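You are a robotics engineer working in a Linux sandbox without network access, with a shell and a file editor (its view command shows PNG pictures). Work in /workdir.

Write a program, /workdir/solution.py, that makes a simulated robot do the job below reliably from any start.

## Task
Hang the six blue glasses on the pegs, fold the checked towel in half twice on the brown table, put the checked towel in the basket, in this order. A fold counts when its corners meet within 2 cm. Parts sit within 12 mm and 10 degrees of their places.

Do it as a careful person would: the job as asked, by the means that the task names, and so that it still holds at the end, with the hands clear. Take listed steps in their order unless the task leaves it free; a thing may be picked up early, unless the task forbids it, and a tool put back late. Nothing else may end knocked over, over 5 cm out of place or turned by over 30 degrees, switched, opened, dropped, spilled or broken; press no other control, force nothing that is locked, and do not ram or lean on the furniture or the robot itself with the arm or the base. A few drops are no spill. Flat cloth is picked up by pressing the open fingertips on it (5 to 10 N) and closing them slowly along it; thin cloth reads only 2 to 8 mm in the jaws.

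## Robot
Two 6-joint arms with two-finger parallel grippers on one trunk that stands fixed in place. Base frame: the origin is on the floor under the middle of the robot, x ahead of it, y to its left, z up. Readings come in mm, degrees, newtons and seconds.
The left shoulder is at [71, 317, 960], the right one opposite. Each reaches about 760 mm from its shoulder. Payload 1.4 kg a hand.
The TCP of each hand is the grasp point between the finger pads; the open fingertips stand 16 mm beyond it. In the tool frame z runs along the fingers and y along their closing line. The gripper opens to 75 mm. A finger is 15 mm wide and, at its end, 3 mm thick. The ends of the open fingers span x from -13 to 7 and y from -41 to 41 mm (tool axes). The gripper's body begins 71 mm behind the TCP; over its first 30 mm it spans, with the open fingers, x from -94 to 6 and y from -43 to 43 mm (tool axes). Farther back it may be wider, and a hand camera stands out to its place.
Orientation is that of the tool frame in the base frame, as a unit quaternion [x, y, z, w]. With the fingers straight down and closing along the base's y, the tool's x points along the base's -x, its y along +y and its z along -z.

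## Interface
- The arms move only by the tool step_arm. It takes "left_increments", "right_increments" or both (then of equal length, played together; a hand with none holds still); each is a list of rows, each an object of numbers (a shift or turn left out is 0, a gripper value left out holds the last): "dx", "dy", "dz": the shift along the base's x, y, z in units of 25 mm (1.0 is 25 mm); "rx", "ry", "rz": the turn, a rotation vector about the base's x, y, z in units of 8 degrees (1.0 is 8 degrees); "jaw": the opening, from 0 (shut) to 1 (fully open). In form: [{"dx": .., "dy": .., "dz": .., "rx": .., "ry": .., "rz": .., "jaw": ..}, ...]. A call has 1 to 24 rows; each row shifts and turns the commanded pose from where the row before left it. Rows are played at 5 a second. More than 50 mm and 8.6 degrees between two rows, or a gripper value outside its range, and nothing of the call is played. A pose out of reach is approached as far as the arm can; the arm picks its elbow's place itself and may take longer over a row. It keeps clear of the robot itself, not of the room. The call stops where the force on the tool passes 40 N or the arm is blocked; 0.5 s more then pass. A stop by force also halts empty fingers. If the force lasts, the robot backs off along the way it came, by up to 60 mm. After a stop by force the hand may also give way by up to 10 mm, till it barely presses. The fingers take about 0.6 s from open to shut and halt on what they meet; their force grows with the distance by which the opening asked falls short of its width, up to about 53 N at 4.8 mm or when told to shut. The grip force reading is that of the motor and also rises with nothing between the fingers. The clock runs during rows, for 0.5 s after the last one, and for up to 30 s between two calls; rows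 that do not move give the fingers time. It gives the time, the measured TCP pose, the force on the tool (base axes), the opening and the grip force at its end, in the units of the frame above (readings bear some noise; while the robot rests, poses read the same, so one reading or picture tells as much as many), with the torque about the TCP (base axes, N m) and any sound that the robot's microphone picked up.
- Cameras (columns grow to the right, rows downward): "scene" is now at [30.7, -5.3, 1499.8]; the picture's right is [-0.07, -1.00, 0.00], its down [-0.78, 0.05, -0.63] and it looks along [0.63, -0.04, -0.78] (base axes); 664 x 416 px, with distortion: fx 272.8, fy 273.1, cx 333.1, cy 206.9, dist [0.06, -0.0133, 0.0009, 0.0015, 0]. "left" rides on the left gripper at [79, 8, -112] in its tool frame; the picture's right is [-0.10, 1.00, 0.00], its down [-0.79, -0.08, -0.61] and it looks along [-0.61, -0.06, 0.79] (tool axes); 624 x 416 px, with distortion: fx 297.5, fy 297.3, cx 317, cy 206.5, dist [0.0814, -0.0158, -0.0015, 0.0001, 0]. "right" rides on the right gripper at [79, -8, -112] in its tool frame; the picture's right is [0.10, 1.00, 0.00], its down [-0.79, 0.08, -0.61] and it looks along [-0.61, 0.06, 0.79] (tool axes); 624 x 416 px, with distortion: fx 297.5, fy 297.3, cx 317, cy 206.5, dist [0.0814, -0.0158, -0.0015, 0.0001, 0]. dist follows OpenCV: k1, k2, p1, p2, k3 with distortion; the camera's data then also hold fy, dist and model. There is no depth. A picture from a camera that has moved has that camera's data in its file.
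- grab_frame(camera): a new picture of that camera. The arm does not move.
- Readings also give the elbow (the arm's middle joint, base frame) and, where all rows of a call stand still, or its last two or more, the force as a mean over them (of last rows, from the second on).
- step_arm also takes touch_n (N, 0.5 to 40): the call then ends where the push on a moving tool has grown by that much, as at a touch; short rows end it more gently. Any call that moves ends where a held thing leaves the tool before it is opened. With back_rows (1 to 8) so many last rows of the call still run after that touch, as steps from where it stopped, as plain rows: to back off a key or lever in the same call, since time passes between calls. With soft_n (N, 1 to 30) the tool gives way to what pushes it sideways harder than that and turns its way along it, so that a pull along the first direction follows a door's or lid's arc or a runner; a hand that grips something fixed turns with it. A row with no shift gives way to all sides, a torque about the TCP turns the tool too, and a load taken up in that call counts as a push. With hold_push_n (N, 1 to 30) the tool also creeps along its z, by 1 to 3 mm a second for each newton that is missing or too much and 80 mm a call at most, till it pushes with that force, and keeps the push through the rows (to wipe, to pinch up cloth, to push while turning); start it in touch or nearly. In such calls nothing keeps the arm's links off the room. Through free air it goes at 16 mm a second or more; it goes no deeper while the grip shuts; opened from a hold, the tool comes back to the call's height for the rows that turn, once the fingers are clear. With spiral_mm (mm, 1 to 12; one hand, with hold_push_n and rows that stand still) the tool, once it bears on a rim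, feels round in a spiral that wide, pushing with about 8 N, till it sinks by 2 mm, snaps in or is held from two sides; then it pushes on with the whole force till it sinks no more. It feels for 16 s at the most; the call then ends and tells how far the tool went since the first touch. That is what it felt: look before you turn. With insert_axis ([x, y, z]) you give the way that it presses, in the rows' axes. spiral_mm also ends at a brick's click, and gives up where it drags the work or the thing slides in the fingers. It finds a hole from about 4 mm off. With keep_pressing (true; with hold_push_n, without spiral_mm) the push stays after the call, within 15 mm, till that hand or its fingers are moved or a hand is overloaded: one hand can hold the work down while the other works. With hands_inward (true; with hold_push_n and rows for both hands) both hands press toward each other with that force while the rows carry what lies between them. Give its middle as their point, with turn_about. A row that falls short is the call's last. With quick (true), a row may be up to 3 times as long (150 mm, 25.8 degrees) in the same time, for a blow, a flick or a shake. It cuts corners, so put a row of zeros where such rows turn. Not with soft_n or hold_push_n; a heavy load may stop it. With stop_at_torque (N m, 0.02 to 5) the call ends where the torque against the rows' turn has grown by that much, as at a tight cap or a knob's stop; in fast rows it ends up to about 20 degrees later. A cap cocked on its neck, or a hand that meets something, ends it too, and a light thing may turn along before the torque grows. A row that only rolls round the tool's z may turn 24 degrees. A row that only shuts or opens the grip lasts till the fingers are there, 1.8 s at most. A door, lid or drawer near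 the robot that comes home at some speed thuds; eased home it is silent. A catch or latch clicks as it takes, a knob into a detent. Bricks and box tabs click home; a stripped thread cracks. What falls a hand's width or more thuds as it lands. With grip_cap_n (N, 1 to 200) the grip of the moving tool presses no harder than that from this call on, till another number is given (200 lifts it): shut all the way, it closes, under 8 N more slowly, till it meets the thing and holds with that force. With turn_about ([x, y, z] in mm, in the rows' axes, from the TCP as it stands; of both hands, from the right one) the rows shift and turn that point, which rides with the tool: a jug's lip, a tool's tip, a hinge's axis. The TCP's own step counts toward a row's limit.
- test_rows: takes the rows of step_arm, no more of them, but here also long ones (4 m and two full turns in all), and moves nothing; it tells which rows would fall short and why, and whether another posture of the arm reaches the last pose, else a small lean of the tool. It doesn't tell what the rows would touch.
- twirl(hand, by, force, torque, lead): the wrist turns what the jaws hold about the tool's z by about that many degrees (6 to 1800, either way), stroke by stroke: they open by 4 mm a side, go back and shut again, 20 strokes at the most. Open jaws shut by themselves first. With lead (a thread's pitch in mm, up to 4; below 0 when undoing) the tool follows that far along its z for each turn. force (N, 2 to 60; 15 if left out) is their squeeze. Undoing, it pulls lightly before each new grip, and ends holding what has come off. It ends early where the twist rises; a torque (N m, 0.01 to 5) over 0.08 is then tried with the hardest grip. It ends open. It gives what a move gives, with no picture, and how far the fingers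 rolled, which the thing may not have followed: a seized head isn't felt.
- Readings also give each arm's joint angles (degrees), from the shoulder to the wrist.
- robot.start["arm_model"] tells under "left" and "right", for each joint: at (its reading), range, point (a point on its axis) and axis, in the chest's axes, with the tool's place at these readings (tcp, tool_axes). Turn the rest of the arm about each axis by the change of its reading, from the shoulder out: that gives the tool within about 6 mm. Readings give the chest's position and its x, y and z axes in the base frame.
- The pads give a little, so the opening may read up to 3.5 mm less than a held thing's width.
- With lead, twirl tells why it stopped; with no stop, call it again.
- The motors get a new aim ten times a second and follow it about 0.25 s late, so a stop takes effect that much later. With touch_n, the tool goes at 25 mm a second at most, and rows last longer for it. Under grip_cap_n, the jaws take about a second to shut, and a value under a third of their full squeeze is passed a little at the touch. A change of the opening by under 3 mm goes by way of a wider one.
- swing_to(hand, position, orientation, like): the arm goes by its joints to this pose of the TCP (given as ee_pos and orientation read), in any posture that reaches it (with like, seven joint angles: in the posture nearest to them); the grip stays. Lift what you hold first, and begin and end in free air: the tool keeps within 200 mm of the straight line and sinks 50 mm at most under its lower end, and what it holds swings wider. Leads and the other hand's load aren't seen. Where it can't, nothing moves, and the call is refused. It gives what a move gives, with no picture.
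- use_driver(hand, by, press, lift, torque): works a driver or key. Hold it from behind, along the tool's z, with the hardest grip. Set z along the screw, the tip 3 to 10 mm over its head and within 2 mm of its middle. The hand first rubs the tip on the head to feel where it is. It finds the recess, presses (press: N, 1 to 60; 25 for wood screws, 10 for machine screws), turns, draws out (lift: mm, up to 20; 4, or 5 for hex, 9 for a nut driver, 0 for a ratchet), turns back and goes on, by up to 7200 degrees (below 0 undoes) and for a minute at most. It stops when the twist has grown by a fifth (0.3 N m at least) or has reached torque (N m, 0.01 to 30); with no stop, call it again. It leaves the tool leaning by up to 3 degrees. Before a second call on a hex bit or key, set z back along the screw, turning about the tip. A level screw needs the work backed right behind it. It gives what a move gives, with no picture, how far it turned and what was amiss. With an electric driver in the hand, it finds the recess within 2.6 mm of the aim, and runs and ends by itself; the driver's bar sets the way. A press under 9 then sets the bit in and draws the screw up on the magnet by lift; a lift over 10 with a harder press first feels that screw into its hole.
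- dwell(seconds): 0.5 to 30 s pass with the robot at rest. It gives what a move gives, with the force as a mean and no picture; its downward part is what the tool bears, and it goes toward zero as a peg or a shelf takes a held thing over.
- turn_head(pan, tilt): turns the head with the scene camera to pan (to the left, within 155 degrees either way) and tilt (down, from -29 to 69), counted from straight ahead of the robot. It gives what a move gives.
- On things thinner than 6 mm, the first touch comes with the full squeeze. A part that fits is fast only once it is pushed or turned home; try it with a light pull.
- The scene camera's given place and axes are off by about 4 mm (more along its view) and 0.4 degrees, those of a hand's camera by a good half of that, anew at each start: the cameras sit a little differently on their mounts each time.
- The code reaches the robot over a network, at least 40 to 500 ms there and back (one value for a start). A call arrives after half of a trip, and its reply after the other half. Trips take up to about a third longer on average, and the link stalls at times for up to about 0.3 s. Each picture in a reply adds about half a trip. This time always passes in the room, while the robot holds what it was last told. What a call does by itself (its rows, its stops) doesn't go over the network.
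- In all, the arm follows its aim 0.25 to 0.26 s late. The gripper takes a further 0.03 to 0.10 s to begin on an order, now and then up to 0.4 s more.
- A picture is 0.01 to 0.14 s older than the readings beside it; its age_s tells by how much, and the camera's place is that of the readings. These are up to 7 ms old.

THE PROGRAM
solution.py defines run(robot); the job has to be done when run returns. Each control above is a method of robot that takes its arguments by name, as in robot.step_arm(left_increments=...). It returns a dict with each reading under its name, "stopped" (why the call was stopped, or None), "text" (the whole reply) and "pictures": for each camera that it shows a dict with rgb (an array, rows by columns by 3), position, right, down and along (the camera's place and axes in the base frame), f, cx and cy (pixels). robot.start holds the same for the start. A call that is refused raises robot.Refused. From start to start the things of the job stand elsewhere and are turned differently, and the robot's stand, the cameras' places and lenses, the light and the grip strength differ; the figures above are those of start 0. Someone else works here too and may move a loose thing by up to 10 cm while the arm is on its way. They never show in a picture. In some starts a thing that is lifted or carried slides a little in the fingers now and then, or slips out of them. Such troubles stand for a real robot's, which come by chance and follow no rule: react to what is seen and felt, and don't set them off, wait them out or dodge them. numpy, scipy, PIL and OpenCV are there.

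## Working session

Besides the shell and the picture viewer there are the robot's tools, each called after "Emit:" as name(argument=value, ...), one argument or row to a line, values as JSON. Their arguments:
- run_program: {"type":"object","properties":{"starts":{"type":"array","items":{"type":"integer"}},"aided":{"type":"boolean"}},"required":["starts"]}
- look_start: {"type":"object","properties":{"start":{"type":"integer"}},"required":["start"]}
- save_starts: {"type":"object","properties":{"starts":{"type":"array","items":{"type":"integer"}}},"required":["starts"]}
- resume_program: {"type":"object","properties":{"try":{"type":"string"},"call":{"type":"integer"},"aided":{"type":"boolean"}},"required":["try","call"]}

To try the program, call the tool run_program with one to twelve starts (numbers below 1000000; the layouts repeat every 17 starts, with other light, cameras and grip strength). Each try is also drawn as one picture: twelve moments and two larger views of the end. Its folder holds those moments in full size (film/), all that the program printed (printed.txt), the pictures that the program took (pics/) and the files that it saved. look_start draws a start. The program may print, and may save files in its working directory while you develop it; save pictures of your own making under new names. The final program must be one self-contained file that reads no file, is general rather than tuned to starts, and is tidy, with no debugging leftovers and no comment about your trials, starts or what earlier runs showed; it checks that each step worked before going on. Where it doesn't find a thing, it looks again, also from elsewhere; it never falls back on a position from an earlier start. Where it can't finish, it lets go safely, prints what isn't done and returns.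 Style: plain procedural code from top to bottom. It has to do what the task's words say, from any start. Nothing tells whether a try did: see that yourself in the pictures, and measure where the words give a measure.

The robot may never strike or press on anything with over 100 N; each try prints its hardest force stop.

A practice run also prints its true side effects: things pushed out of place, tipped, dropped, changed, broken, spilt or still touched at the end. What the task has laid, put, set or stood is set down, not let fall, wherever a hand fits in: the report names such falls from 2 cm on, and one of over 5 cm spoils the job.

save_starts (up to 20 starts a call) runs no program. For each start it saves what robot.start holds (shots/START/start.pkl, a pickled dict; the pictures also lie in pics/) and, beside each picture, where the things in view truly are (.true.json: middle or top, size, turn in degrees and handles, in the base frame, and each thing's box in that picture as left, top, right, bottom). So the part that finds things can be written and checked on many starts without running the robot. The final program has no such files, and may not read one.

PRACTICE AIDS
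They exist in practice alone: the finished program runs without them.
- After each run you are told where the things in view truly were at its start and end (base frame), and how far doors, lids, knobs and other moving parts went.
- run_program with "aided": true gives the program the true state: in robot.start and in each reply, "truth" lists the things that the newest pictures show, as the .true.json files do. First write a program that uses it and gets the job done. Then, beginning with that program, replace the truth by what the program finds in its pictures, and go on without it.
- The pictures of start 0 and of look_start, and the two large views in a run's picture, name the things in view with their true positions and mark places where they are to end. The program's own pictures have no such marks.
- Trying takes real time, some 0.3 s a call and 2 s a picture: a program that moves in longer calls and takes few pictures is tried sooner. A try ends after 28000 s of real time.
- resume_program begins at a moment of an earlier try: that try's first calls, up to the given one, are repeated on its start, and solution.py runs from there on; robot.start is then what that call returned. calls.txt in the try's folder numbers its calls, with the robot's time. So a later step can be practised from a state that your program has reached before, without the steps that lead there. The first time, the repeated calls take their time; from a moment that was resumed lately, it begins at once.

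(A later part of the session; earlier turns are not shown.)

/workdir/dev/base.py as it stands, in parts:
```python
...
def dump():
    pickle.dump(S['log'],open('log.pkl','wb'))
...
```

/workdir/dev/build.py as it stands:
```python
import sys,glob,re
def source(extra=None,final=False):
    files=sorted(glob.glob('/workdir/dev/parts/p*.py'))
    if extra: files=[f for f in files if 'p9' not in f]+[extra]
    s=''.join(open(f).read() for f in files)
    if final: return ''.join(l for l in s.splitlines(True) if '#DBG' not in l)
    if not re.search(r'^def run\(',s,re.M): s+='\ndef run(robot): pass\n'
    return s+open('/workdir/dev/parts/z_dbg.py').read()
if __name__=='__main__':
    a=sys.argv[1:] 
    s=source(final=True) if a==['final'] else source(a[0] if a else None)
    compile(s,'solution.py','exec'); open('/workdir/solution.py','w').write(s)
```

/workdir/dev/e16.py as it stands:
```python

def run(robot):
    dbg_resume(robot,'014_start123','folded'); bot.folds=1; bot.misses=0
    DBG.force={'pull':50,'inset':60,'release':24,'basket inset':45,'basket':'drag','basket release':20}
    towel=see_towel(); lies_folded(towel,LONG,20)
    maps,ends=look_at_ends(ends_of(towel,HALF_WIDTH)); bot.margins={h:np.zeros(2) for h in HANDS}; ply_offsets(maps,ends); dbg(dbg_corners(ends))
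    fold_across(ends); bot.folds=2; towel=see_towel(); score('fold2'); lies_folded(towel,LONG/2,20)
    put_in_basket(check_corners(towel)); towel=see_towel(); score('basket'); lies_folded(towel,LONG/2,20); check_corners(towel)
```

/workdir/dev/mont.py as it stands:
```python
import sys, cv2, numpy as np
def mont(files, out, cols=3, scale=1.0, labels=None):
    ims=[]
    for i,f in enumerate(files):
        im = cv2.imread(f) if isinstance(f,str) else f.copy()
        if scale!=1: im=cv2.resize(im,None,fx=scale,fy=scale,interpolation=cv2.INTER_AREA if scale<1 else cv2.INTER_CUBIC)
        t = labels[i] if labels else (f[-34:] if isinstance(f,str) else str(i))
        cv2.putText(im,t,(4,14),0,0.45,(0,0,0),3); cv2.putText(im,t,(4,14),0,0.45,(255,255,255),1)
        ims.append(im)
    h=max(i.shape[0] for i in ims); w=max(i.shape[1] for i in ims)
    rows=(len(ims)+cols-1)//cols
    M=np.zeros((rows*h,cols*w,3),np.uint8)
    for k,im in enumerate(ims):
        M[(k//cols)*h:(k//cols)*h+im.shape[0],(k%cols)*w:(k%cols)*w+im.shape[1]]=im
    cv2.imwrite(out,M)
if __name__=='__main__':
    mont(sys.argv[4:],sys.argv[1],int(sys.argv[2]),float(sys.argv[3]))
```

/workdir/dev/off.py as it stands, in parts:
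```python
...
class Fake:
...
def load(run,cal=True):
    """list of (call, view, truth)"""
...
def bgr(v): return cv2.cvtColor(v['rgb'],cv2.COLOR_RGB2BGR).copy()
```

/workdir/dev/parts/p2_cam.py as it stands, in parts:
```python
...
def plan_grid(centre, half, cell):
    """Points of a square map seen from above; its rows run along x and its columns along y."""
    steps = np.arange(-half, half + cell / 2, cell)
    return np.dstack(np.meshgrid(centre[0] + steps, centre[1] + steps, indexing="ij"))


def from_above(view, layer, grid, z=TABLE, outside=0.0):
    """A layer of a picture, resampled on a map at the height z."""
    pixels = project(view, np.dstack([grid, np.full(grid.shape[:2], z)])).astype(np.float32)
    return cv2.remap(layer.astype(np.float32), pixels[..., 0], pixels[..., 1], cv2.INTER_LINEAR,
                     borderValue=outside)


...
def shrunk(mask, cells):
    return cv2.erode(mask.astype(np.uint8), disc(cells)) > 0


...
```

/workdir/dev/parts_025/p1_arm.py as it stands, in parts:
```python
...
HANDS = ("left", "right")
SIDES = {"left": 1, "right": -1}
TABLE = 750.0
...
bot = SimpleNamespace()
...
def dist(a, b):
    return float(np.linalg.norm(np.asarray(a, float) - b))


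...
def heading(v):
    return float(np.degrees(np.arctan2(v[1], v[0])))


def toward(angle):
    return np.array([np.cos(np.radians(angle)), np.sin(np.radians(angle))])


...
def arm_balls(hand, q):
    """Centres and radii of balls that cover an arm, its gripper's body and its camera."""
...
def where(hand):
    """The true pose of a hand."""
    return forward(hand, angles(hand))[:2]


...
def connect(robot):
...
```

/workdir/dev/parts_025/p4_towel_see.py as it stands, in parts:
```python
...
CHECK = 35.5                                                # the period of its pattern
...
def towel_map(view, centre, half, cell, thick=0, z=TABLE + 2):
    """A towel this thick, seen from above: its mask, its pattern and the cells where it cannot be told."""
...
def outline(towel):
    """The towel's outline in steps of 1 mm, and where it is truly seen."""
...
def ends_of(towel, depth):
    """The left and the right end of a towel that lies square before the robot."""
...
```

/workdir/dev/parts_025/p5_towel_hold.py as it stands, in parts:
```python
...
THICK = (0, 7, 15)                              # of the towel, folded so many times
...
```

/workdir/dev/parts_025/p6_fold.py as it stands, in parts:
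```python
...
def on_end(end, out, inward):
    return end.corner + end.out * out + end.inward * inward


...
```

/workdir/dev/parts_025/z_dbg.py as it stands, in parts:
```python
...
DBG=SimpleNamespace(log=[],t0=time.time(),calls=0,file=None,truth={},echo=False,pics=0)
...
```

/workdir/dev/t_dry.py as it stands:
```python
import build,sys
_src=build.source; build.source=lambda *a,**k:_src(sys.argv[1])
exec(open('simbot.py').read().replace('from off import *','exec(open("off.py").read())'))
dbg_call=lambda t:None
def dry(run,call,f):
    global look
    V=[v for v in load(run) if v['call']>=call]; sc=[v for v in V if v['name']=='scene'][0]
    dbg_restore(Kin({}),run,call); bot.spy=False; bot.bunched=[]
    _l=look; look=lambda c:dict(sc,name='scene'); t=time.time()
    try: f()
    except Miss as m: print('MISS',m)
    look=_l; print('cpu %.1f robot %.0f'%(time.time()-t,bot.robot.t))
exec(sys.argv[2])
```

```bash
cd /workdir/dev; cat > t_off1.py <<'E'
from off import *
DBG.echo=False
D=pickle.load(open('/tmp/off0.pkl','rb'))
for d in D:
    for k in ('left','right','scene'):
        for f in ('u','v','light'): d[k][f]=d[k][f].astype(np.float16)
pickle.dump(D,open('/tmp/off1.pkl','wb'))
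E
python3 t_off1.py; rm /tmp/off0.pkl
cat > offl.py <<'E'
from off import *
DBG.echo=False
D=pickle.load(open('/tmp/off1.pkl','rb'))
def setup(d,folds):
    bot.arm,bot.stands,bot.tray,bot.edge,bot.folds=d['arm'],d['stands'],d['tray'],d['edge'],folds
    return {k:dict(d[k],**{f:d[k][f].astype(np.float32) for f in ('u','v','light')}) for k in ('left','right','scene')}
def corners(d): return np.array(d['left']['truth']['checked towel']['own_corners'])
top=None
for d in D:
    c=corners(d)
    if d['kind']=='margins' or (d['kind'].startswith('MISS') and np.ptp(c[:,0])>150): top=list(np.argsort(c[:,0])[:2]); d['open']=True
    else: d['open']=False
    d['top']=top
E
cat > t_off2.py <<'E'
from offl import *
ims=[]
sel=[d for d in D if not d['open']]
sel=sel[int(sys.argv[1])::int(sys.argv[2])][:12]
for d in sel:
    V=setup(d,1); c=corners(d)
    for h in HANDS:
        cs=sorted(range(4),key=lambda i:-SIDES[h]*c[i,1])[:2]; m=c[cs,:2].mean(0)
        g=plan_grid(m+(65,-SIDES[h]*75),115,0.9); im=from_above(V[h],bgr(V[h]),g,754).astype(np.uint8)[::-1,::-1].copy()
        px=lambda q:tuple((len(g)-1-(np.array(q[:2])-g[0,0])/0.9)[::-1].astype(int).tolist())
        for i in cs: cv2.circle(im,px(c[i]),3,(0,255,0) if i in d['top'] else (255,0,0),-1)
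        cv2.putText(im,f"{d['run']} {d['call']} z{[int(c[i,2]-750) for i in sorted(cs,key=lambda i:i not in d['top'])]}",(2,12),0,.45,(255,255,255)); ims.append(im)
cols=6; ims+= [ims[0]*0]*(-len(ims)%cols)
cv2.imwrite('m1.png',np.vstack([np.hstack(ims[i:i+cols]) for i in range(0,len(ims),cols)]))
E
python3 t_off2.py 0 6
```

```text
(no output)
```

View /workdir/dev/m1.png

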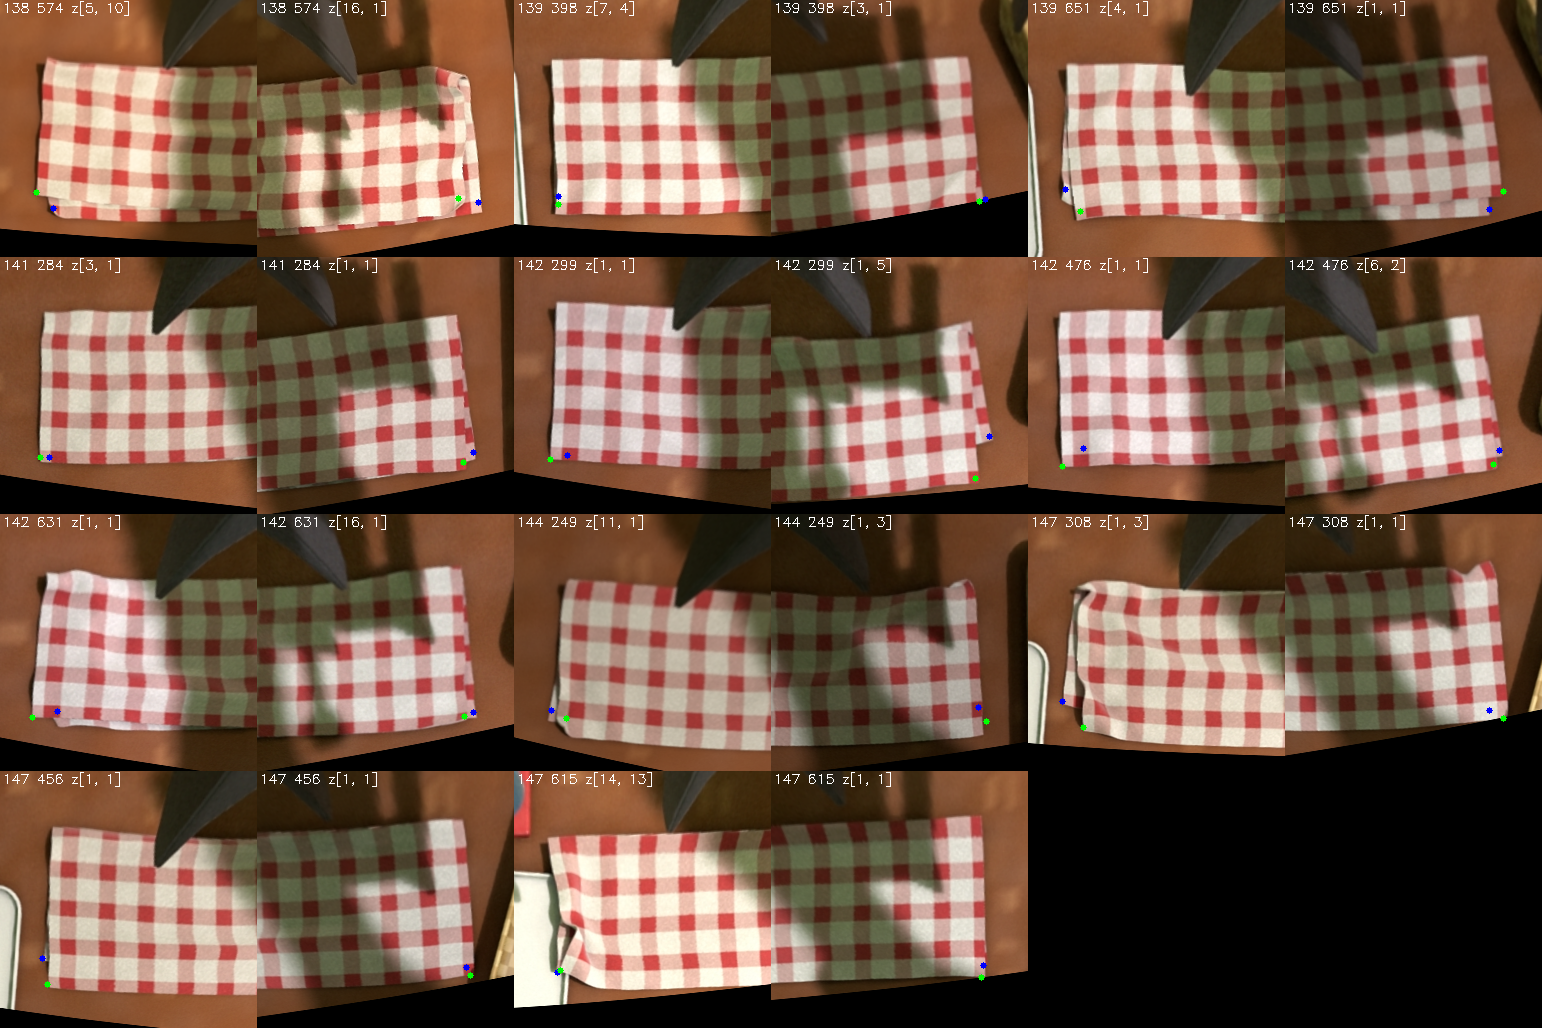

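```bash
cd /workdir/dev; cat > t_off3.py <<'E'
from offl import *
def stripes(towel, middle, across):
    """The red stripes round middle that run square to about this direction: their normal, and a point on one."""
    away = towel.grid[::2, ::2] - middle
    weight = np.exp(-(away ** 2).sum(2) / (2 * SIG ** 2)) * shrunk(towel.mask, 7)[::2, ::2]
    used = weight > 0.03
    away, weight, dye = away[used], weight[used], towel.dye[::2, ::2][used]
    dye = (dye - np.average(dye, weights=weight)) * weight
    normals = toward(heading(across) + np.arange(-14, 14.1, 1.0)).T
    waves = dye @ np.exp(2j * np.pi * away @ normals.T / CHECK)
    best = np.abs(waves).argmax()
    return normals[best], middle + normals[best] * np.angle(waves[best]) * CHECK / (2 * np.pi)
def measure(towel,guess,margins,folded):
    line,seen=outline(towel)
    mid=on_end(guess,52,58)
    (no,po),(ni,pi)=stripes(towel,mid,guess.out),stripes(towel,mid,guess.inward)
    axes=np.c_[no,ni]; zero=np.array([po@no,pi@ni])
    P=line@axes-zero; g=guess.corner@axes-zero
    Q=P-g
    def edge(k,at_,lo,hi,within=30,q=50):
        s=seen&(np.abs(Q[:,k]-at_)<within)&(Q[:,1-k]>lo)&(Q[:,1-k]<hi)
        return np.percentile(P[s,k],q) if s.sum()>8 else np.nan
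    near=edge(0,0,30,80); side=edge(1,0,30,90)
    if not folded: return -np.array([near,side])%CHECK
    side=edge(1,0,8,70,q=12)
    inset=np.nan_to_num((-margins-np.array([near,side])+6)%CHECK-6)
    top=np.where(np.isnan([near,side]),g,[near,side])+inset
    far=edge(0,140,40,110,within=40)
    n2,p2=stripes(towel,on_end(guess,100,75),guess.out)
    return dict(corner=np.linalg.solve(axes.T,top+zero),inset=inset,W=far-near,T=far-top[0],ok=not np.isnan(near+side+far),axes=axes)
SIG=float(sys.argv[1]); MODE=sys.argv[2]
rows=[]; margins=None
for d in D:
    V=setup(d,0 if d['open'] else 1); c=corners(d)
    sc=towel_map(V['scene'],c[:,:2].mean(0),400,1.5,THICK[bot.folds])
    try: ends=ends_of(sc,195 if d['open'] else 139)
    except Miss: print('no ends',d['run'],d['call']); continue
    maps={h:towel_map(V[h],ends[h].corner,280,1.0,THICK[bot.folds]) for h in HANDS}
    if MODE=='u':
        for h in HANDS: maps[h].dye=from_above(V[h],V[h]['u']+V[h]['v']*0,maps[h].grid,TABLE+2+THICK[bot.folds]/2)
    if MODE=='hp':
        for h in HANDS: maps[h].dye=from_above(V[h],V[h]['u']-0.0*np.log(V[h]['light'][...,1]+.05),maps[h].grid,TABLE+3)
    if d['open']:
        if d['kind']=='margins':
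            margins={h:measure(maps[h],ends[h],None,False) for h in HANDS}; print(d['run'],d['call'],'margins',margins)
        continue
    r={h:measure(maps[h],ends[h],margins[h],True) for h in HANDS}
    top=sorted(c[d['top'],:2],key=lambda p:-p[1]); low=sorted(np.delete(c,d['top'],0)[:,:2],key=lambda p:-p[1])
    for h,a,b in zip(HANDS,top,low):
        ax=np.c_[ends[h].out,ends[h].inward]
        rows.append((d['run'],d['call'],SIDES[h],r[h]['ok'],*((a-b)@ax),*r[h]['inset'],r[h]['W'],r[h]['T'],*((r[h]['corner']-a)@ax),dist(r['left']['corner'],r['right']['corner']),dist(*top),dist(*low)))
np.save('/tmp/rows.npy',np.array(rows,float))
E
python3 t_off3.py 26 hp | cut -c1-120 | head -24; python3 - <<'E'
import numpy as np
np.set_printoptions(precision=0,suppress=True,linewidth=200,threshold=100000)
R=np.load('/tmp/rows.npy'); print('run call side ok | true out,in | inset out,in | W T | corner err | Lseen Ltop Llow')
for i in range(0,len(R),4): print(' '.join(f'{x:4.0f}' for x in R[i,[0,1,4,5,6,7,8,9,10,11]]),' |',' '.join(f'{x:4.0f}' for x in R[i+1,4:]))
E
```

```text
138 556 margins {'left': array([24.6,  2.9]), 'right': array([23.1, 16.2])}
139 365 margins {'left': array([ 1.7, 16. ]), 'right': array([32.3,  1.1])}
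139 423 margins {'left': array([22.9, 16.3]), 'right': array([23.6,  1.6])}
139 622 margins {'left': array([33.9, 11.5]), 'right': array([2.3, 1.8])}
141 220 margins {'left': array([ 2.6, 17.5]), 'right': array([3. , 0.5])}
141 236 margins {'left': array([ 2.6, 17.5]), 'right': array([2., 1.])}
141 348 margins {'left': array([23.7, 16. ]), 'right': array([23.3,  1.9])}
142 265 margins {'left': array([ 3.3, 18.4]), 'right': array([2.4, 2.6])}
142 281 margins {'left': array([ 2.8, 18.3]), 'right': array([0.6, 2.8])}
142 422 margins {'left': array([ 2. , 17.7]), 'right': array([2.4, 2. ])}
142 438 margins {'left': array([ 1.5, 17.7]), 'right': array([2.5, 2.7])}
142 526 margins {'left': array([21.9, 17.2]), 'right': array([24.3,  2.5])}
142 612 margins {'left': array([ 2.1, 18.1]), 'right': array([2.6, 1.9])}
142 699 margins {'left': array([22.3, 17.6]), 'right': array([24.7,  2.7])}
142 725 margins {'left': array([21.3, 17.7]), 'right': array([23.1,  2.5])}
144 193 margins {'left': array([24.1, 16.2]), 'right': array([23. ,  1.1])}
144 211 margins {'left': array([24.1, 16.3]), 'right': array([22.6,  1.5])}
144 584 margins {'left': array([11.7, 33.5]), 'right': array([20.1, 16. ])}
144 665 margins {'left': array([0.3, 1.9]), 'right': array([ 2.1, 16.5])}
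147 273 margins {'left': array([21.1, 14.6]), 'right': array([22.9,  1.9])}
147 289 margins {'left': array([21.1, 15.1]), 'right': array([22.7,  2.3])}
147 401 margins {'left': array([27.9, 17. ]), 'right': array([1.5, 2.1])}
147 419 margins {'left': array([28.8, 17. ]), 'right': array([1.4, 2.3])}
147 551 margins {'left': array([19.6, 14.2]), 'right': array([23.6,  2.2])}
run call side ok | true out,in | inset out,in | W T | corner err | Lseen Ltop Llow
 138  574   14  -17   14    1  137  123   -4    2  |    6   17    3   13  134  131  -13   -5  371  366  368
 138  593    6   -8    9    1  136  127   -5   -2  |    6   18    3   13  134  131  -13   -7  370  359  370
 139  384   -8    0    1    3  136  135   -6   -1  |   -0    6    0    3  nan  139   -7   -0  372  371  376
 139  398   -8    0    1    3  137  135   -7   -1  |   -0    6    0    3  nan  138   -7    0  372  371  376
 139  451    6   14    0    2  137  136  -24  -13  |   -8   -1    0    2  135  135   -3    3  375  363  376
 139  469    4   14    1    2  138  137  -22  -13  |   -9   -1   -0    2  134  135   -2    4  374  363  376
 139  651  -21   13    3   14  133  130   -1   -0  |   16  -13   15    1  139  124   -3    2  370  372  373
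 139  671  -10   10   11   12  135  124   -1    1  |   14  -11   15    1  139  124   -2    1  368  370  371
 141  264   -0  -13    1    1  136  136   -4    0  |  -26   13    0   12  135  134   -4   -0  376  375  375
 141  284   -1   -8    0    1  135  134   -4   -1  |  -10   10    0    9  133  132   -3   -1  376  374  375
 141  311    4   -9    1   -1  130  128   -6   -0  |  -10   14    0   13  nan  132   -3    0  371  370  375
 141  397   -7    1    0   -2  132  132   -3   -1  |   -4    1    0    1  135  134   -4   -1  374  372  374
 142  299   -4  -15    1    2  140  139    2    0  |  -38   16    2   13  135  133   -0   -2  377  376  375
 142  319   -7   -7    0    1  139  138    4   -1  |  -13    6    2    6  135  133    0    0  377  377  375
 142  457  -19  -25    0    1  137  137    4    0  |  -32   14    1   13  134  133   -3   -2  375  373  360
 142  476  -17  -18    0    1  137  136    3   -0  |  -12    7    1    6  135  135   -3   -2  375  373  360
 142  545   44   23   26    6  143  117  -12  -17  |   16   -6   22    2  125  103   -4   -0  375  358  376
 142  565   22   18    6    3  132  126  -18  -14  |    6   -3   14    2  131  117   -4   -1  375  360  376
 142  631   -7  -22    6    3  133  126    4    1  |   -2    8    1    8  138  137   -7   -1  376  376  361
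 142  651   -8  -21    5    3  133  127    3    1  |   -1    8    1    7  138  138   -7   -1  376  376  362
 144  229   -5   16    1    9  140  139  -17   -8  |  -12   -6    1    1  127  126  -11    1  376  367  375
 144  249   -5   15    0    8  140  139  -16   -7  |  -12   -6    2    1  129  127  -12    5  373  368  375
 144  603   -5    1    5    5  117  112   -2   -4  |   15   13    1    1  130  129  -22   -9  372  357  371
 144  623   -4   -1    4    5  117  113   -2   -5  |   10   14   -0    1  131  132  -22  -12  376  357  370
 147  308  -23   22    1   13  138  136   -7   -2  |   -9  -11    1    1  137  136    2   -4  375  368  376
 147  328  -18   14    2    9  136  134   -5   -0  |  -12   -7    1    1  138  137    3   -3  374  371  376
 147  437  -33   10    9    6  148  139    6   -2  |   -8   -4    2    1  138  137    1   -4  379  374  378
 147  456  -24    6    9    4  140  131    7    0  |   -8   -2    2    2  139  137    1   -3  379  376  378
 147  570   -2    3    3    5  134  131    1    2  |   -6    0    1    1  137  136    2   -3  375  374  377
 147  598   -0    2    0   29  nan  115    2   32  |  -11    5    1    5  137  136    4   -2  335  366  373
 147  615    1    2    3   26  137  133  -21   33  |  -10    2    0    2  137  136    3   -2  341  369  373
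```

```bash
cd /workdir/dev; cat > t_off4.py <<'E'
from offl import *
ims=[]
first=[];prev=None
for d in D:
    if prev is not None and prev['open'] and not d['open']: first.append((prev,d))
    prev=d
for o,d in first:
    V=setup(o,0); c0=corners(o); c=corners(d)
    top=sorted(d['top'],key=lambda i:-c[i,1]); low=sorted(set(range(4))-set(top),key=lambda i:-c[i,1])
    print(d['run'],d['call'],'open depth L,R',[int(c0[b,0]-c0[a,0]) for a,b in zip(top,low)],'far z',[int(c0[b,2]-750) for b in low],'offset',[(c[a]-c[b]).round().astype(int).tolist() for a,b in zip(top,low)])
    for v,cc,m,in ((V['scene'],c0,c0[:,:2].mean(0)),(setup(d,1)['scene'],c,c[:,:2].mean(0)+(60,0))):
        g=plan_grid(m,215,1.4)[35:-35]; im=from_above(v,bgr(v),g,753).astype(np.uint8)[::-1,::-1].copy()
        px=lambda q:tuple((np.array(g.shape[:2])-1-(np.array(q[:2])-g[0,0])/1.4)[::-1].astype(int).tolist())
        for i in range(4): cv2.circle(im,px(cc[i]),3,(0,255,0) if i in d['top'] else (255,0,0),-1)
        cv2.putText(im,f"{d['run']} {d['call']}",(2,12),0,.45,(255,255,255)); ims.append(im)
cols=6; ims+= [ims[0]*0]*(-len(ims)%cols)
cv2.imwrite('m1.png',np.vstack([np.hstack(ims[i:i+cols]) for i in range(0,len(ims),cols)]))
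E
python3 t_off4.py
```

```text
138 574 open depth L,R [248, 252] far z [31, 16] offset [[14, 16, -5], [4, 18, 15]]
139 384 open depth L,R [221, 215] far z [12, 9] offset [[-8, 0, 3], [-1, 6, 2]]
139 441 open depth L,R [172, 202] far z [6, 3] offset [[11, -18, 2], [-8, -3, 2]]
139 641 open depth L,R [225, 220] far z [5, 14] offset [[-44, -21, 2], [24, -15, 0]]
141 254 open depth L,R [213, 165] far z [5, 6] offset [[3, 17, 1], [-37, 16, 0]]
141 367 open depth L,R [202, 209] far z [20, 7] offset [[-3, -4, 1], [-2, -3, 2]]
142 299 open depth L,R [211, 193] far z [12, 16] offset [[-3, 15, 0], [-38, 12, -4]]
142 457 open depth L,R [207, 185] far z [2, 12] offset [[-18, 26, 0], [-33, 12, 2]]
142 545 open depth L,R [188, 178] far z [3, 11] offset [[44, -20, 1], [16, -4, -10]]
142 631 open depth L,R [229, 219] far z [3, 24] offset [[-5, 23, 0], [-3, 8, 15]]
144 229 open depth L,R [177, 182] far z [3, 10] offset [[-7, -15, 10], [-12, -7, -2]]
144 603 open depth L,R [193, 154] far z [25, 5] offset [[-5, 0, 23], [14, 15, 16]]
147 308 open depth L,R [166, 187] far z [7, 3] offset [[-23, -19, -2], [-8, -12, 0]]
147 437 open depth L,R [196, 174] far z [3, 3] offset [[-33, -9, 0], [-7, -5, 0]]
147 570 open depth L,R [183, 205] far z [3, 4] offset [[-2, -3, 1], [-6, 0, 1]]
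```

View /workdir/dev/m1.png

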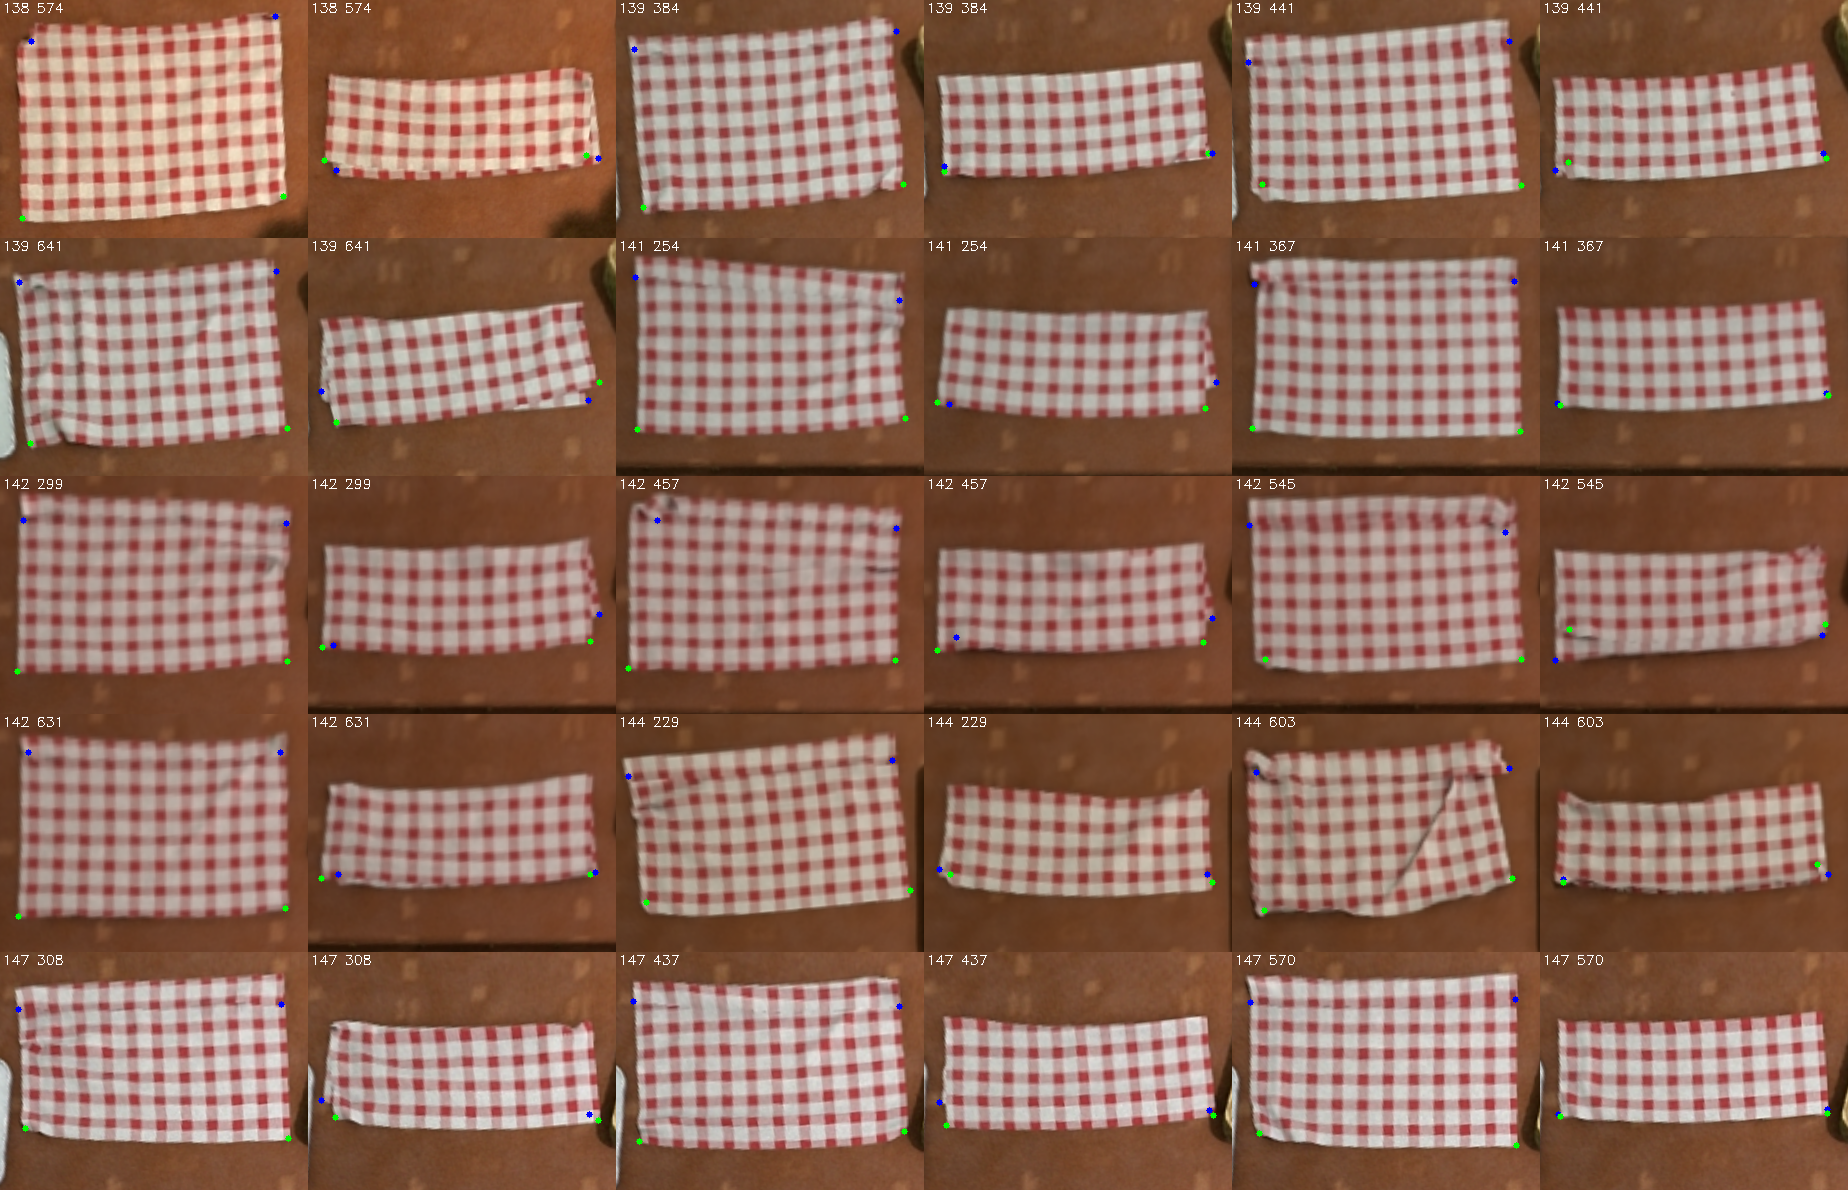

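```bash
cd /workdir/dev; cat > t_off5.py <<'E'
from offl import *
want=[(139,384,'right'),(139,441,'left'),(142,545,'left'),(144,229,'left'),(144,603,'left'),(147,570,'left'),(147,437,'left'),(144,603,'right')]
ims=[[],[]]
for run,call,h in want:
    k=[i for i,d in enumerate(D) if d['run']==run and d['call']==call][0]
    for row,d in enumerate((D[k-1],D[k])):
        V=setup(d,0); c=corners(d); i=sorted(d['top'],key=lambda i:-SIDES[h]*c[i,1])[0]
        g=plan_grid(c[i,:2]+(12,-SIDES[h]*12),50,0.5); im=from_above(V[h],bgr(V[h]),g,753).astype(np.uint8)[::-1,::-1].copy()
        px=lambda q:tuple((len(g)-1-(np.array(q[:2])-g[0,0])/0.5)[::-1].astype(int).tolist())
        for j in range(4): cv2.circle(im,px(c[j]),2,(0,255,0) if j in d['top'] else (255,0,0),-1)
        cv2.putText(im,f"{d['run']} {d['call']} z{int(c[i,2]-750)}",(2,12),0,.45,(255,255,255)); ims[row].append(im)
cv2.imwrite('m1.png',np.vstack([np.hstack(r) for r in ims]))
E
python3 t_off5.py; grep -h -m1 -o "'name': 'checked towel'.*" /workdir/shots/3/*.json | head -1; python3 - <<'E'
import json,glob
for f in glob.glob('/workdir/shots/*/pics/*scene*.true.json')[:20]:
    for t in json.load(open(f)) if isinstance(json.load(open(f)),list) else json.load(open(f)).get('things',[]):
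        if 'towel' in t['name']: print(t); raise SystemExit
E
```

```text
{'name': 'checked towel', 'centre': [521.0, 118.0, 774.0], 'corners': [[592.0, 180.0, 760.0], [509.0, 256.0, 751.0], [468.0, 64.0, 783.0], [525.0, 23.0, 763.0]], 'top_z': 824.0, 'own_corners': [[510.0, 139.0, 751.0], [525.0, 23.0, 763.0], [530.0, 114.0, 813.0], [509.0, 256.0, 751.0]], 'lies_open': 0.21, 'box': [283, 213, 351, 255]}grep: /workdir/shots/3/*.json: No such file or directory
```

View /workdir/dev/m1.png

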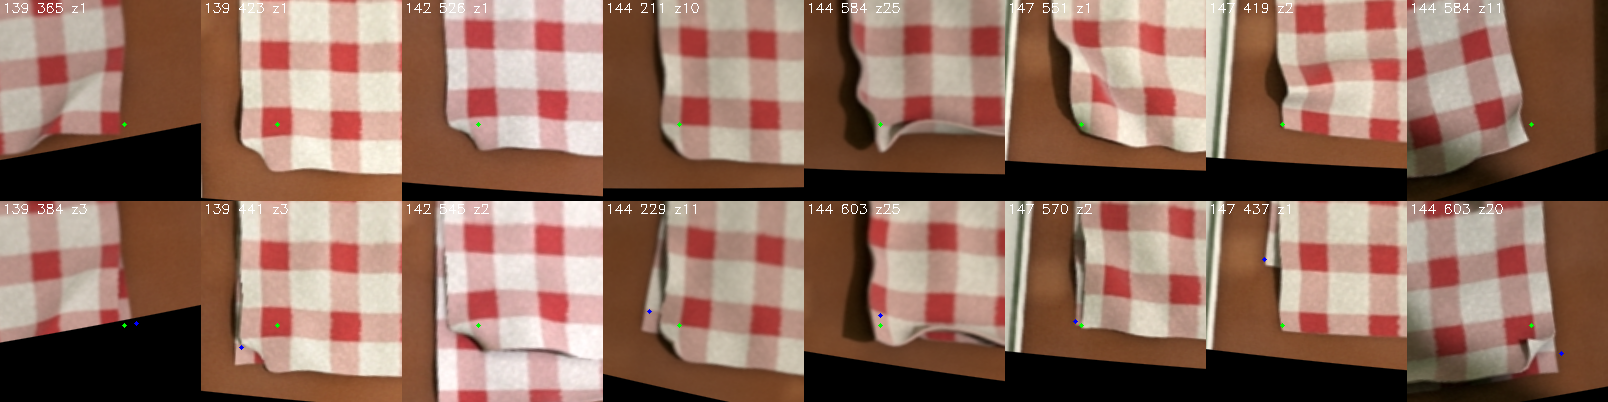

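```bash
cd /workdir/dev; cat t_d2.py; for d in /workdir/runs/025_start*; do n=${d##*start}; echo "$((n%17)) $(grep -m2 '^site' $d/log.txt | tail -1) $(grep -m2 '^basket' $d/log.txt | tail -1) $(grep -m2 '^tray' $d/log.txt | tail -1)"; done
```

```text
# dry run with perfect fake perception
import sys
sys.argv=['','e16.py','pass']
exec(open('t_dry.py').read())
def fake():
    global hover_over,end_near,find_basket,towel_map,edge_line
    edge_line=lambda t,p,o,*a:(p,np.array([o[1],-o[0]]),0)
    towel_map=lambda *a:None
    hover_over=lambda poses,opening=40,half=0:(come_over(poses,{h:opening for h in poses},rest=2),{h:None for h in poses})[1]
    end_near=lambda t,g,d:SimpleNamespace(**vars(g)); find_basket=lambda v:bot.basket
def ends_at(out,half):
    return {h:SimpleNamespace(corner=on_site(out,SIDES[h]*half),inward=-SIDES[h]*bot.site.left,out=bot.site.out,clean=True) for h in HANDS}
def go_all():
    global margins
    bot.folds=0; bot.tray=LAY[L]['tray']; park(); make_room(); park(); fake(); margins=lambda *a:np.zeros(2)
    fold_lengthwise(ends_at(0,188)); park(); e=look_at_ends(ends_at(70,188))[1]; fold_across(e); park()
    e=ends_at(70,130)['right']; e=look_at_ends({'right':e})[1]['right']; put_in_basket(e); park()
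real=(hover_over,end_near,find_basket)
seen=set(); LAY=pickle.load(open('lay.pkl','rb'))
for d in sorted(glob.glob('/workdir/runs/01[0-4]_start*'),reverse=True):
    run=os.path.basename(d); L=int(run[9:])%17
    if L in seen or not os.path.exists(d+'/mark_glasses.pkl'): continue
    seen.add(L); hover_over,end_near,find_basket=real
    c=pickle.load(open(d+'/mark_glasses.pkl','rb'))[0]; print('== layout',L,run)
    dbg=lambda *a:print('  ',*[np.round(x,1) if isinstance(x,float) else x for x in a]) if a[0] in('SHORT','pull','scoop','site','PUSH TRAY') else None
    try: dry(run,c,go_all)
    except Exception as e: print('EXC',repr(e))
1 site 218.0 [308.  94.] 0 [26.8 19.6] basket [ 466.6 -268.5  -11.3] 0.82 tray [359.4 439.9   0.9] 0.86
2 site 215.0 [308. -26.] 0 [48.8 40.2] basket [ 452.6 -400.2    7. ] 0.82 tray [356.3 345.2  -2.9] 0.86
3 site 314.0 [363.1  82. ] 4 [23.7 16.2] basket [ 536.5 -282.9   25.2] 0.81 tray [443.5 430.8   4.4] 0.85
4 site 260.0 [308. -62.] 0 [28.2 20.7] basket [ 431.7 -404.6    1.6] 0.81 tray [393.4 294.   -6.9] 0.85
5 site 317.0 [353.  70.] 0 [51.9 45.3] basket [ 545.7 -295.9    1.2] 0.82 tray [451.2 444.5   3. ] 0.85
6 site 320.0 [356.  -6.] 0 [46.4 42.3] basket [ 569.4 -398.1  -15. ] 0.82 tray [457.3 358.9  -0.3] 0.86
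7 site 317.0 [353. -18.] 0 [58.  57.1] basket [ 530.4 -402.1   -3.8] 0.81 tray [452.2 358.1  -0.1] 0.85
8 site 212.0 [308. 122.] 0 [52.5 48.4] basket [ 383.3 -244.5    0. ] 0.82 tray [349.  500.8  -5.7] 0.85
9 site 191.0 [314.6  66. ] -2 [19.1 12.8] basket [ 382.9 -273.4   -5.7] 0.81 tray [311.1 407.8  -4.9] 0.85
10 site 311.0 [360.1  22. ] 4 [7.2 1.3] basket [ 524.3 -323.5   22. ] 0.82 tray [446.2 356.4   2.5] 0.86
11 site 221.0 [308. 150.] 0 [19.1 11.7] basket [ 429.  -212.1  -15.3] 0.82 tray [360.  493.5  -4.3] 0.84
12 site 218.0 [308.  -6.] 0 [40.6 34.4] basket [ 410.6 -363.6   -2.2] 0.81 tray [360.1 352.9  -0.2] 0.85
```

```bash
cd /workdir/dev; grep -h -B3 -E 'MISS an arm fell|near the other' /workdir/runs/025_start*/log.txt | sed -E 's/real=[0-9]* *//; s/held\[[^]]*\]//g; s/F\[[^]]*\]//g' | cut -c1-330 | grep -v '^--' | head -20; cat > t_cl.py <<'E'
from off import *
DBG.echo=False
for run in sorted(glob.glob('/workdir/runs/02[3-5]_start*')):
    if not os.path.exists(run+'/log.pkl'): continue
    L=pickle.load(open(run+'/log.pkl','rb')); st=L[0]['r']
    if 'arm_model' not in st: continue
    connect(Fake(st)); cl=[]
    for e in L:
        if e['name']=='step_arm' and e['cal']:
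            r=e['r']; qs={h:np.array(r[h+'_joint angles'])[bot.arm[h].used] for h in HANDS}
            a,b=(arm_balls(h,qs[h]) for h in HANDS); G=np.linalg.norm(a[:,None,:3]-b[:,:3],axis=2)-a[:,3:]-b[:,3]
            g={h:e['cal'][h][2] for h in HANDS}; a,b=(arm_balls(h,g[h]) for h in HANDS); G2=np.linalg.norm(a[:,None,:3]-b[:,:3],axis=2)-a[:,3:]-b[:,3]
            cl.append((round(G2.min()),round(G.min()),e['call'],[int(x) for x in np.unravel_index(G.argmin(),G.shape)]))
    print(run[-12:],sorted(cl)[:4])
E
python3 t_cl.py | tail -12
```

```text
LENGTH 241.0
   [244] t=456.4 l:[ 363.6   78.6 1030.2] off[ 6.2 -7.  -0.8] rot[-1.  -0.6 -0.4]   w2.5/15.2 r:[ 359.3 -133.7 1031.5] off[3.5 3.5 0.5] rot[ 1.3 -0.4  0.5]   w3.2/9.5
   [245] t=458.2 right hand out of reach, approached as far as the arm can: row 5 (row 5: the arm would meet the other arm; short by 18.0 mm and 2.0 degrees) l:[ 235.8   78.2 1015.5] off[ 3.4 -7.4 -0.5] rot[-1.3 -0.5 -1. ]   w2.5/15.0 r:[ 247.4 -132.4 1017.2] off[16.6  4.8  1.2] rot[ 2.3 -0.7  0. ]   w3.2/9.3
MISS an arm fell short of its pose
frame 348.14 259.7 area 0.68 filled 0.79 -68.25
lift: span 191.16 swing 69.9 twists [90. 90.] kept 1 lean 0
chosen 1
   [458] t=891.0 stopped in row 21 (left hand): the arm was blocked (arm near the other arm); the commanded pose is now the measured one  l:[486.7 212.9 891.4] off[-32.1  24.1  51.8] rot[-0.3 -4.7  0.9]   w39.8/0.1 r:[303.2  50.8 894.3] off[ -4.1 -61.1  60.8] rot[-1.   0.6 -5.2]   w39.8/0.1
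MISS stopped in row 21 (left hand): the arm was blocked (arm near the other arm); the commanded pose is now the measured one
LENGTH 222.81
   [181] t=306.1 l:[ 368.7  174.7 1013.7] off[ 0.2 -2.6  0.9] rot[-1.5  0.  -0.2]   w2.0/55.3 r:[ 358.7  -48.5 1011.8] off[-0.5  0.2 -1. ] rot[0.2 0.1 0.4]   w2.5/10.1
   [182] t=307.8 left hand out of reach, approached as far as the arm can: row 5 (row 5: the arm would meet the other arm; short by 20.0 mm and 1.0 degrees) l:[ 262.6  181.  1001.7] off[19.  -0.8  3.9] rot[-2.3 -0.5  0.6]   w2.0/54.9 r:[ 236.3  -46.9 1003.8] off[ 2.1 -2.6  6. ] rot[ 1.6  0.2 -0.4]   w2.8/10.5
MISS an arm fell short of its pose
   [590] t=1255.2 l:[340.9  84.6 754.6] off[-4.3  1.1  4.6] rot[-0.2  0.3 -0.9]   w40.0/0.4 r:[511.9 126.6 748.8] off[ 0.8 -3.9 -1.2] rot[-0.2  0.1 -0.7]   w40.0/0.0
   [591] t=1257.8 l:[344.1  85.2 754.3] off[-1.1 -2.6  4.3] rot[-0.4 -0.3 -1. ]   w6.3/8.4 r:[504.2 126.8 750.2] off[11.4 -6.7  0.2] rot[ 0.2 -2.1 -1.2]   w3.0/6.5
   [592] t=1260.0 left hand out of reach, approached as far as the arm can: row 5 (row 5: the arm would meet the other arm; short by 7.0 mm and 0.0 degrees) l:[342.2  88.3 761.2] off[ -3.    0.5 -12.8] rot[-0.1  0.3 -0.7]   w2.6/53.8 r:[494.4 124.4 758.8] off[  1.6  -9.1 -15.2] rot[-0.9 -0.  -1.1]   w3.0/5.3
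MISS an arm fell short of its pose
025_start137 [(10, 15, 391, [28, 25]), (12, 13, 614, [16, 17]), (12, 21, 454, [28, 17]), (14, 8, 536, [17, 17])]
025_start138 [(-5, -2, 246, [17, 17]), (-3, -5, 245, [17, 17]), (10, 15, 278, [17, 17]), (14, 20, 185, [17, 19])]
025_start139 [(3, 7, 538, [8, 17]), (15, 15, 208, [28, 17]), (15, 19, 329, [28, 24]), (15, 22, 207, [28, 17])]
025_start140 [(13, 11, 606, [17, 17]), (18, 12, 605, [17, 17]), (21, 23, 371, [9, 17]), (22, 13, 601, [17, 17])]
025_start141 [(7, 10, 711, [17, 13]), (9, 12, 190, [17, 17]), (11, 8, 191, [17, 17]), (14, 15, 608, [16, 17])]
025_start142 [(-3, 8, 386, [17, 17]), (1, 5, 382, [17, 17]), (3, 7, 385, [17, 17]), (3, 8, 381, [17, 17])]
025_start143 [(16, 16, 566, [17, 16]), (17, 19, 475, [17, 17]), (18, 14, 567, [17, 16]), (18, 23, 495, [25, 17])]
025_start144 [(7, -1, 379, [17, 17]), (13, 14, 328, [17, 17]), (16, 20, 269, [25, 24]), (16, 20, 322, [17, 17])]
025_start145 [(-9, 4, 182, [17, 17]), (4, 4, 183, [17, 17]), (8, 17, 241, [17, 17]), (13, 22, 240, [17, 17])]
025_start146 [(12, 12, 339, [28, 25]), (14, 10, 334, [28, 25]), (15, 12, 335, [28, 25]), (17, 11, 336, [28, 25])]
025_start147 [(5, -2, 689, [28, 17]), (24, 25, 690, [28, 17]), (24, 25, 691, [28, 24]), (26, 31, 692, [28, 17])]
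025_start148 [(-2, 10, 592, [17, 11]), (1, 10, 467, [17, 14]), (3, 9, 563, [17, 28]), (4, 20, 463, [17, 13])]
```

```bash
cd /workdir/dev; ls -lt --time-style=+%H:%M *.py | head -32 | awk '{printf "%s %s  ",$6,$7}'; echo; cat t_two.py; cat t_dry.py; cat simbot.py
```

```text
00:09 t_cl.py  00:07 t_off5.py  00:06 t_off4.py  00:04 t_off3.py  00:03 t_off2.py  00:03 offl.py  00:03 t_off1.py  00:02 t_off0.py  00:02 t_bal.py  23:44 t_stat.py  23:41 t_m.py  23:39 show7.py  21:25 t_d3.py  21:15 e16.py  21:14 t_d2.py  21:11 t_bas.py  21:10 t_lay3.py  21:09 t_lay2.py  21:06 t_tray.py  20:49 efull.py  20:49 e15.py  20:38 e14.py  20:33 t_z.py  20:28 e13.py  20:24 t_dry.py  20:22 t_x2.py  20:20 t_x1.py  19:37 e12full.py  19:37 e12.py  19:37 e_lib.py  19:33 t_cal.py  19:31 t_reg.py  
from off import *
import sys
L=pickle.load(open('/workdir/runs/010_start55/log.pkl','rb')); connect(Fake(L[0]['r']))
# sideways fold: near point xn, far point xn+gap
def first(hand,p,az,tilts):
    for t in tilts:
        if reaches(hand,(np.array(p,float),tool(az,t))): return t
for xn,gap in ((350,158),(390,158),(350,120),(390,120),(350,100)):
  for farhand in HANDS[:1]:
    nearhand=HANDS[farhand=='left']; res=[]
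    for azf,azn in itertools.product((0,-30,-60,-90,90,180),(0,30,60,90,-90,180)):
        best=None
        for tn in (0,15,30,45):
          for tf in (0,15,30,45):
            c=99
            for y,z in ((40,750),(40,910),(130,900),(-90,762)):
                a=leaned(farhand,np.array([xn+gap,y,z],float),tool(azf,tf)); b=leaned(nearhand,np.array([xn,y,z],float),tool(azn,tn))
                if not(reaches(farhand,a) and reaches(nearhand,b)): c=-99;break
                if z==750 and max(abs(a[1][2,1]),abs(b[1][2,1]))>0.02: c=-98;break
                c=min(c,clearance({farhand:a,nearhand:b}))
                if c<0: break
            if best is None or c>best[0]: best=(round(c),azf,tf,azn,tn)
        res.append(best)
    print(xn,gap,farhand,sorted(res,reverse=True)[:9])
import build,sys
_src=build.source; build.source=lambda *a,**k:_src(sys.argv[1])
exec(open('simbot.py').read().replace('from off import *','exec(open("off.py").read())'))
dbg_call=lambda t:None
def dry(run,call,f):
    global look
    V=[v for v in load(run) if v['call']>=call]; sc=[v for v in V if v['name']=='scene'][0]
    dbg_restore(Kin({}),run,call); bot.spy=False; bot.bunched=[]
    _l=look; look=lambda c:dict(sc,name='scene'); t=time.time()
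    try: f()
    except Miss as m: print('MISS',m)
    look=_l; print('cpu %.1f robot %.0f'%(time.time()-t,bot.robot.t))
exec(sys.argv[2])
"""a kinematic stand-in for the robot: catches exceptions and unreachable poses offline"""
from off import *
import off
class Kin:
    Refused=RuntimeError
    def __init__(s,pics): s.pics=pics; s.w={h:75. for h in HANDS}; s.t=0; s.grip=3.
    def step_arm(s,**kw):
        r=dict(bot.now,stopped=None,text='')
        for h in HANDS:
            rows=kw.get(h+'_increments')
            if rows is None: continue
            for row in rows:
                assert np.linalg.norm([row[k] for k in('dx','dy','dz')])*25<=50 and np.linalg.norm([row[k] for k in('rx','ry','rz')])*8<=8.6,row
                if 'jaw' in row: assert 0<=row['jaw']<=1; s.w[h]=max(row['jaw']*75,s.grip)
            a=bot.arm[h]; q=np.zeros(7); q[a.used]=a.sent+DROOP-FRICTION*a.side; r[h+'_joint angles']=q; r[h+'_width']=s.w[h]; n=len(rows)
        s.t+=0.2*n+0.5; r['clock']=round(s.t,1)
        c=clearance({h:bot.arm[h].aim for h in HANDS})
        if c<5: print('CLEARANCE',c,[bot.arm[h].aim[0] for h in HANDS])
        return r
    def grab_frame(s,camera): return dict(pictures={camera:s.pics[camera]})
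```

```bash
cd /workdir/dev; timeout 560 python3 t_two.py; python3 - <<'E'
import pickle,numpy as np
st=pickle.load(open('/workdir/shots/3/start.pkl','rb'))
for h in ('left','right'): print(h,st['arm_model'][h]['range'],np.round(st['arm_model'][h]['point']).tolist(),np.round(st['arm_model'][h]['tcp']),st['arm_model'][h]['at'])
E
```

```text
350 158 left [(82, -90, 45, 60, 45), (62, -90, 45, 30, 45), (58, -90, 45, 90, 45), (56, -60, 30, 60, 45), (50, -60, 45, 30, 45), (39, -30, 30, 60, 45), (31, -60, 45, 90, 45), (27, -30, 30, 30, 45), (23, -90, 45, 0, 45)]
390 158 left [(79, -90, 45, 60, 45), (56, -60, 45, 60, 45), (55, -90, 45, 90, 45), (50, -90, 45, 30, 45), (45, -60, 45, 30, 45), (37, -30, 30, 60, 45), (31, -60, 45, 90, 45), (18, -30, 30, 30, 45), (15, -30, 30, 90, 45)]
350 120 left [(62, -90, 45, 30, 45), (54, -90, 45, 60, 45), (41, -60, 45, 30, 45), (32, -90, 45, 90, 45), (28, -90, 45, 0, 45), (27, -60, 45, 60, 45), (21, -30, 15, 60, 45), (19, -30, 30, 30, 45), (13, -60, 30, 0, 45)]
390 120 left [(54, -90, 45, 60, 45), (54, -90, 45, 30, 45), (39, -60, 45, 30, 45), (32, -90, 45, 90, 45), (27, -60, 45, 60, 45), (20, -30, 15, 60, 45), (16, -90, 45, 0, 45), (14, -30, 30, 30, 45), (6, -60, 45, 0, 45)]
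350 100 left [(52, -90, 45, 30, 45), (40, -90, 45, 60, 45), (29, -90, 45, 0, 45), (26, -60, 45, 30, 45), (21, -90, 45, 90, 45), (14, -60, 45, 60, 45), (12, -30, 15, 30, 45), (9, -30, 15, 60, 45), (8, -60, 30, 0, 45)]
left [[-148.0, 173.0], [-88.0, 118.0], [0.0, 0.0], [2.0, 175.0], [-88.0, 88.0], [2.0, 178.0], [-118.0, 118.0]] [[60.0, 300.0, -41.0], [72.0, 316.0, 0.0], [72.0, 316.0, 0.0], [77.0, 324.0, 264.0], [223.0, 529.0, 263.0], [247.0, 562.0, 189.0], [224.0, 530.0, 154.0]] [180. 532.  23.] [-54.51, 1.98, 0.0, 101.99, 75.31, 90.53, -54.02]
right [[-148.0, 173.0], [-88.0, 118.0], [0.0, 0.0], [2.0, 175.0], [-88.0, 88.0], [2.0, 178.0], [-118.0, 118.0]] [[60.0, -300.0, -41.0], [73.0, -285.0, 0.0], [73.0, -285.0, 0.0], [146.0, -205.0, 241.0], [314.0, -18.0, 265.0], [341.0, 11.0, 192.0], [314.0, -18.0, 156.0]] [270. -17.  25.] [47.95, 24.27, 0.0, 73.87, 81.55, 89.39, 47.11]
```

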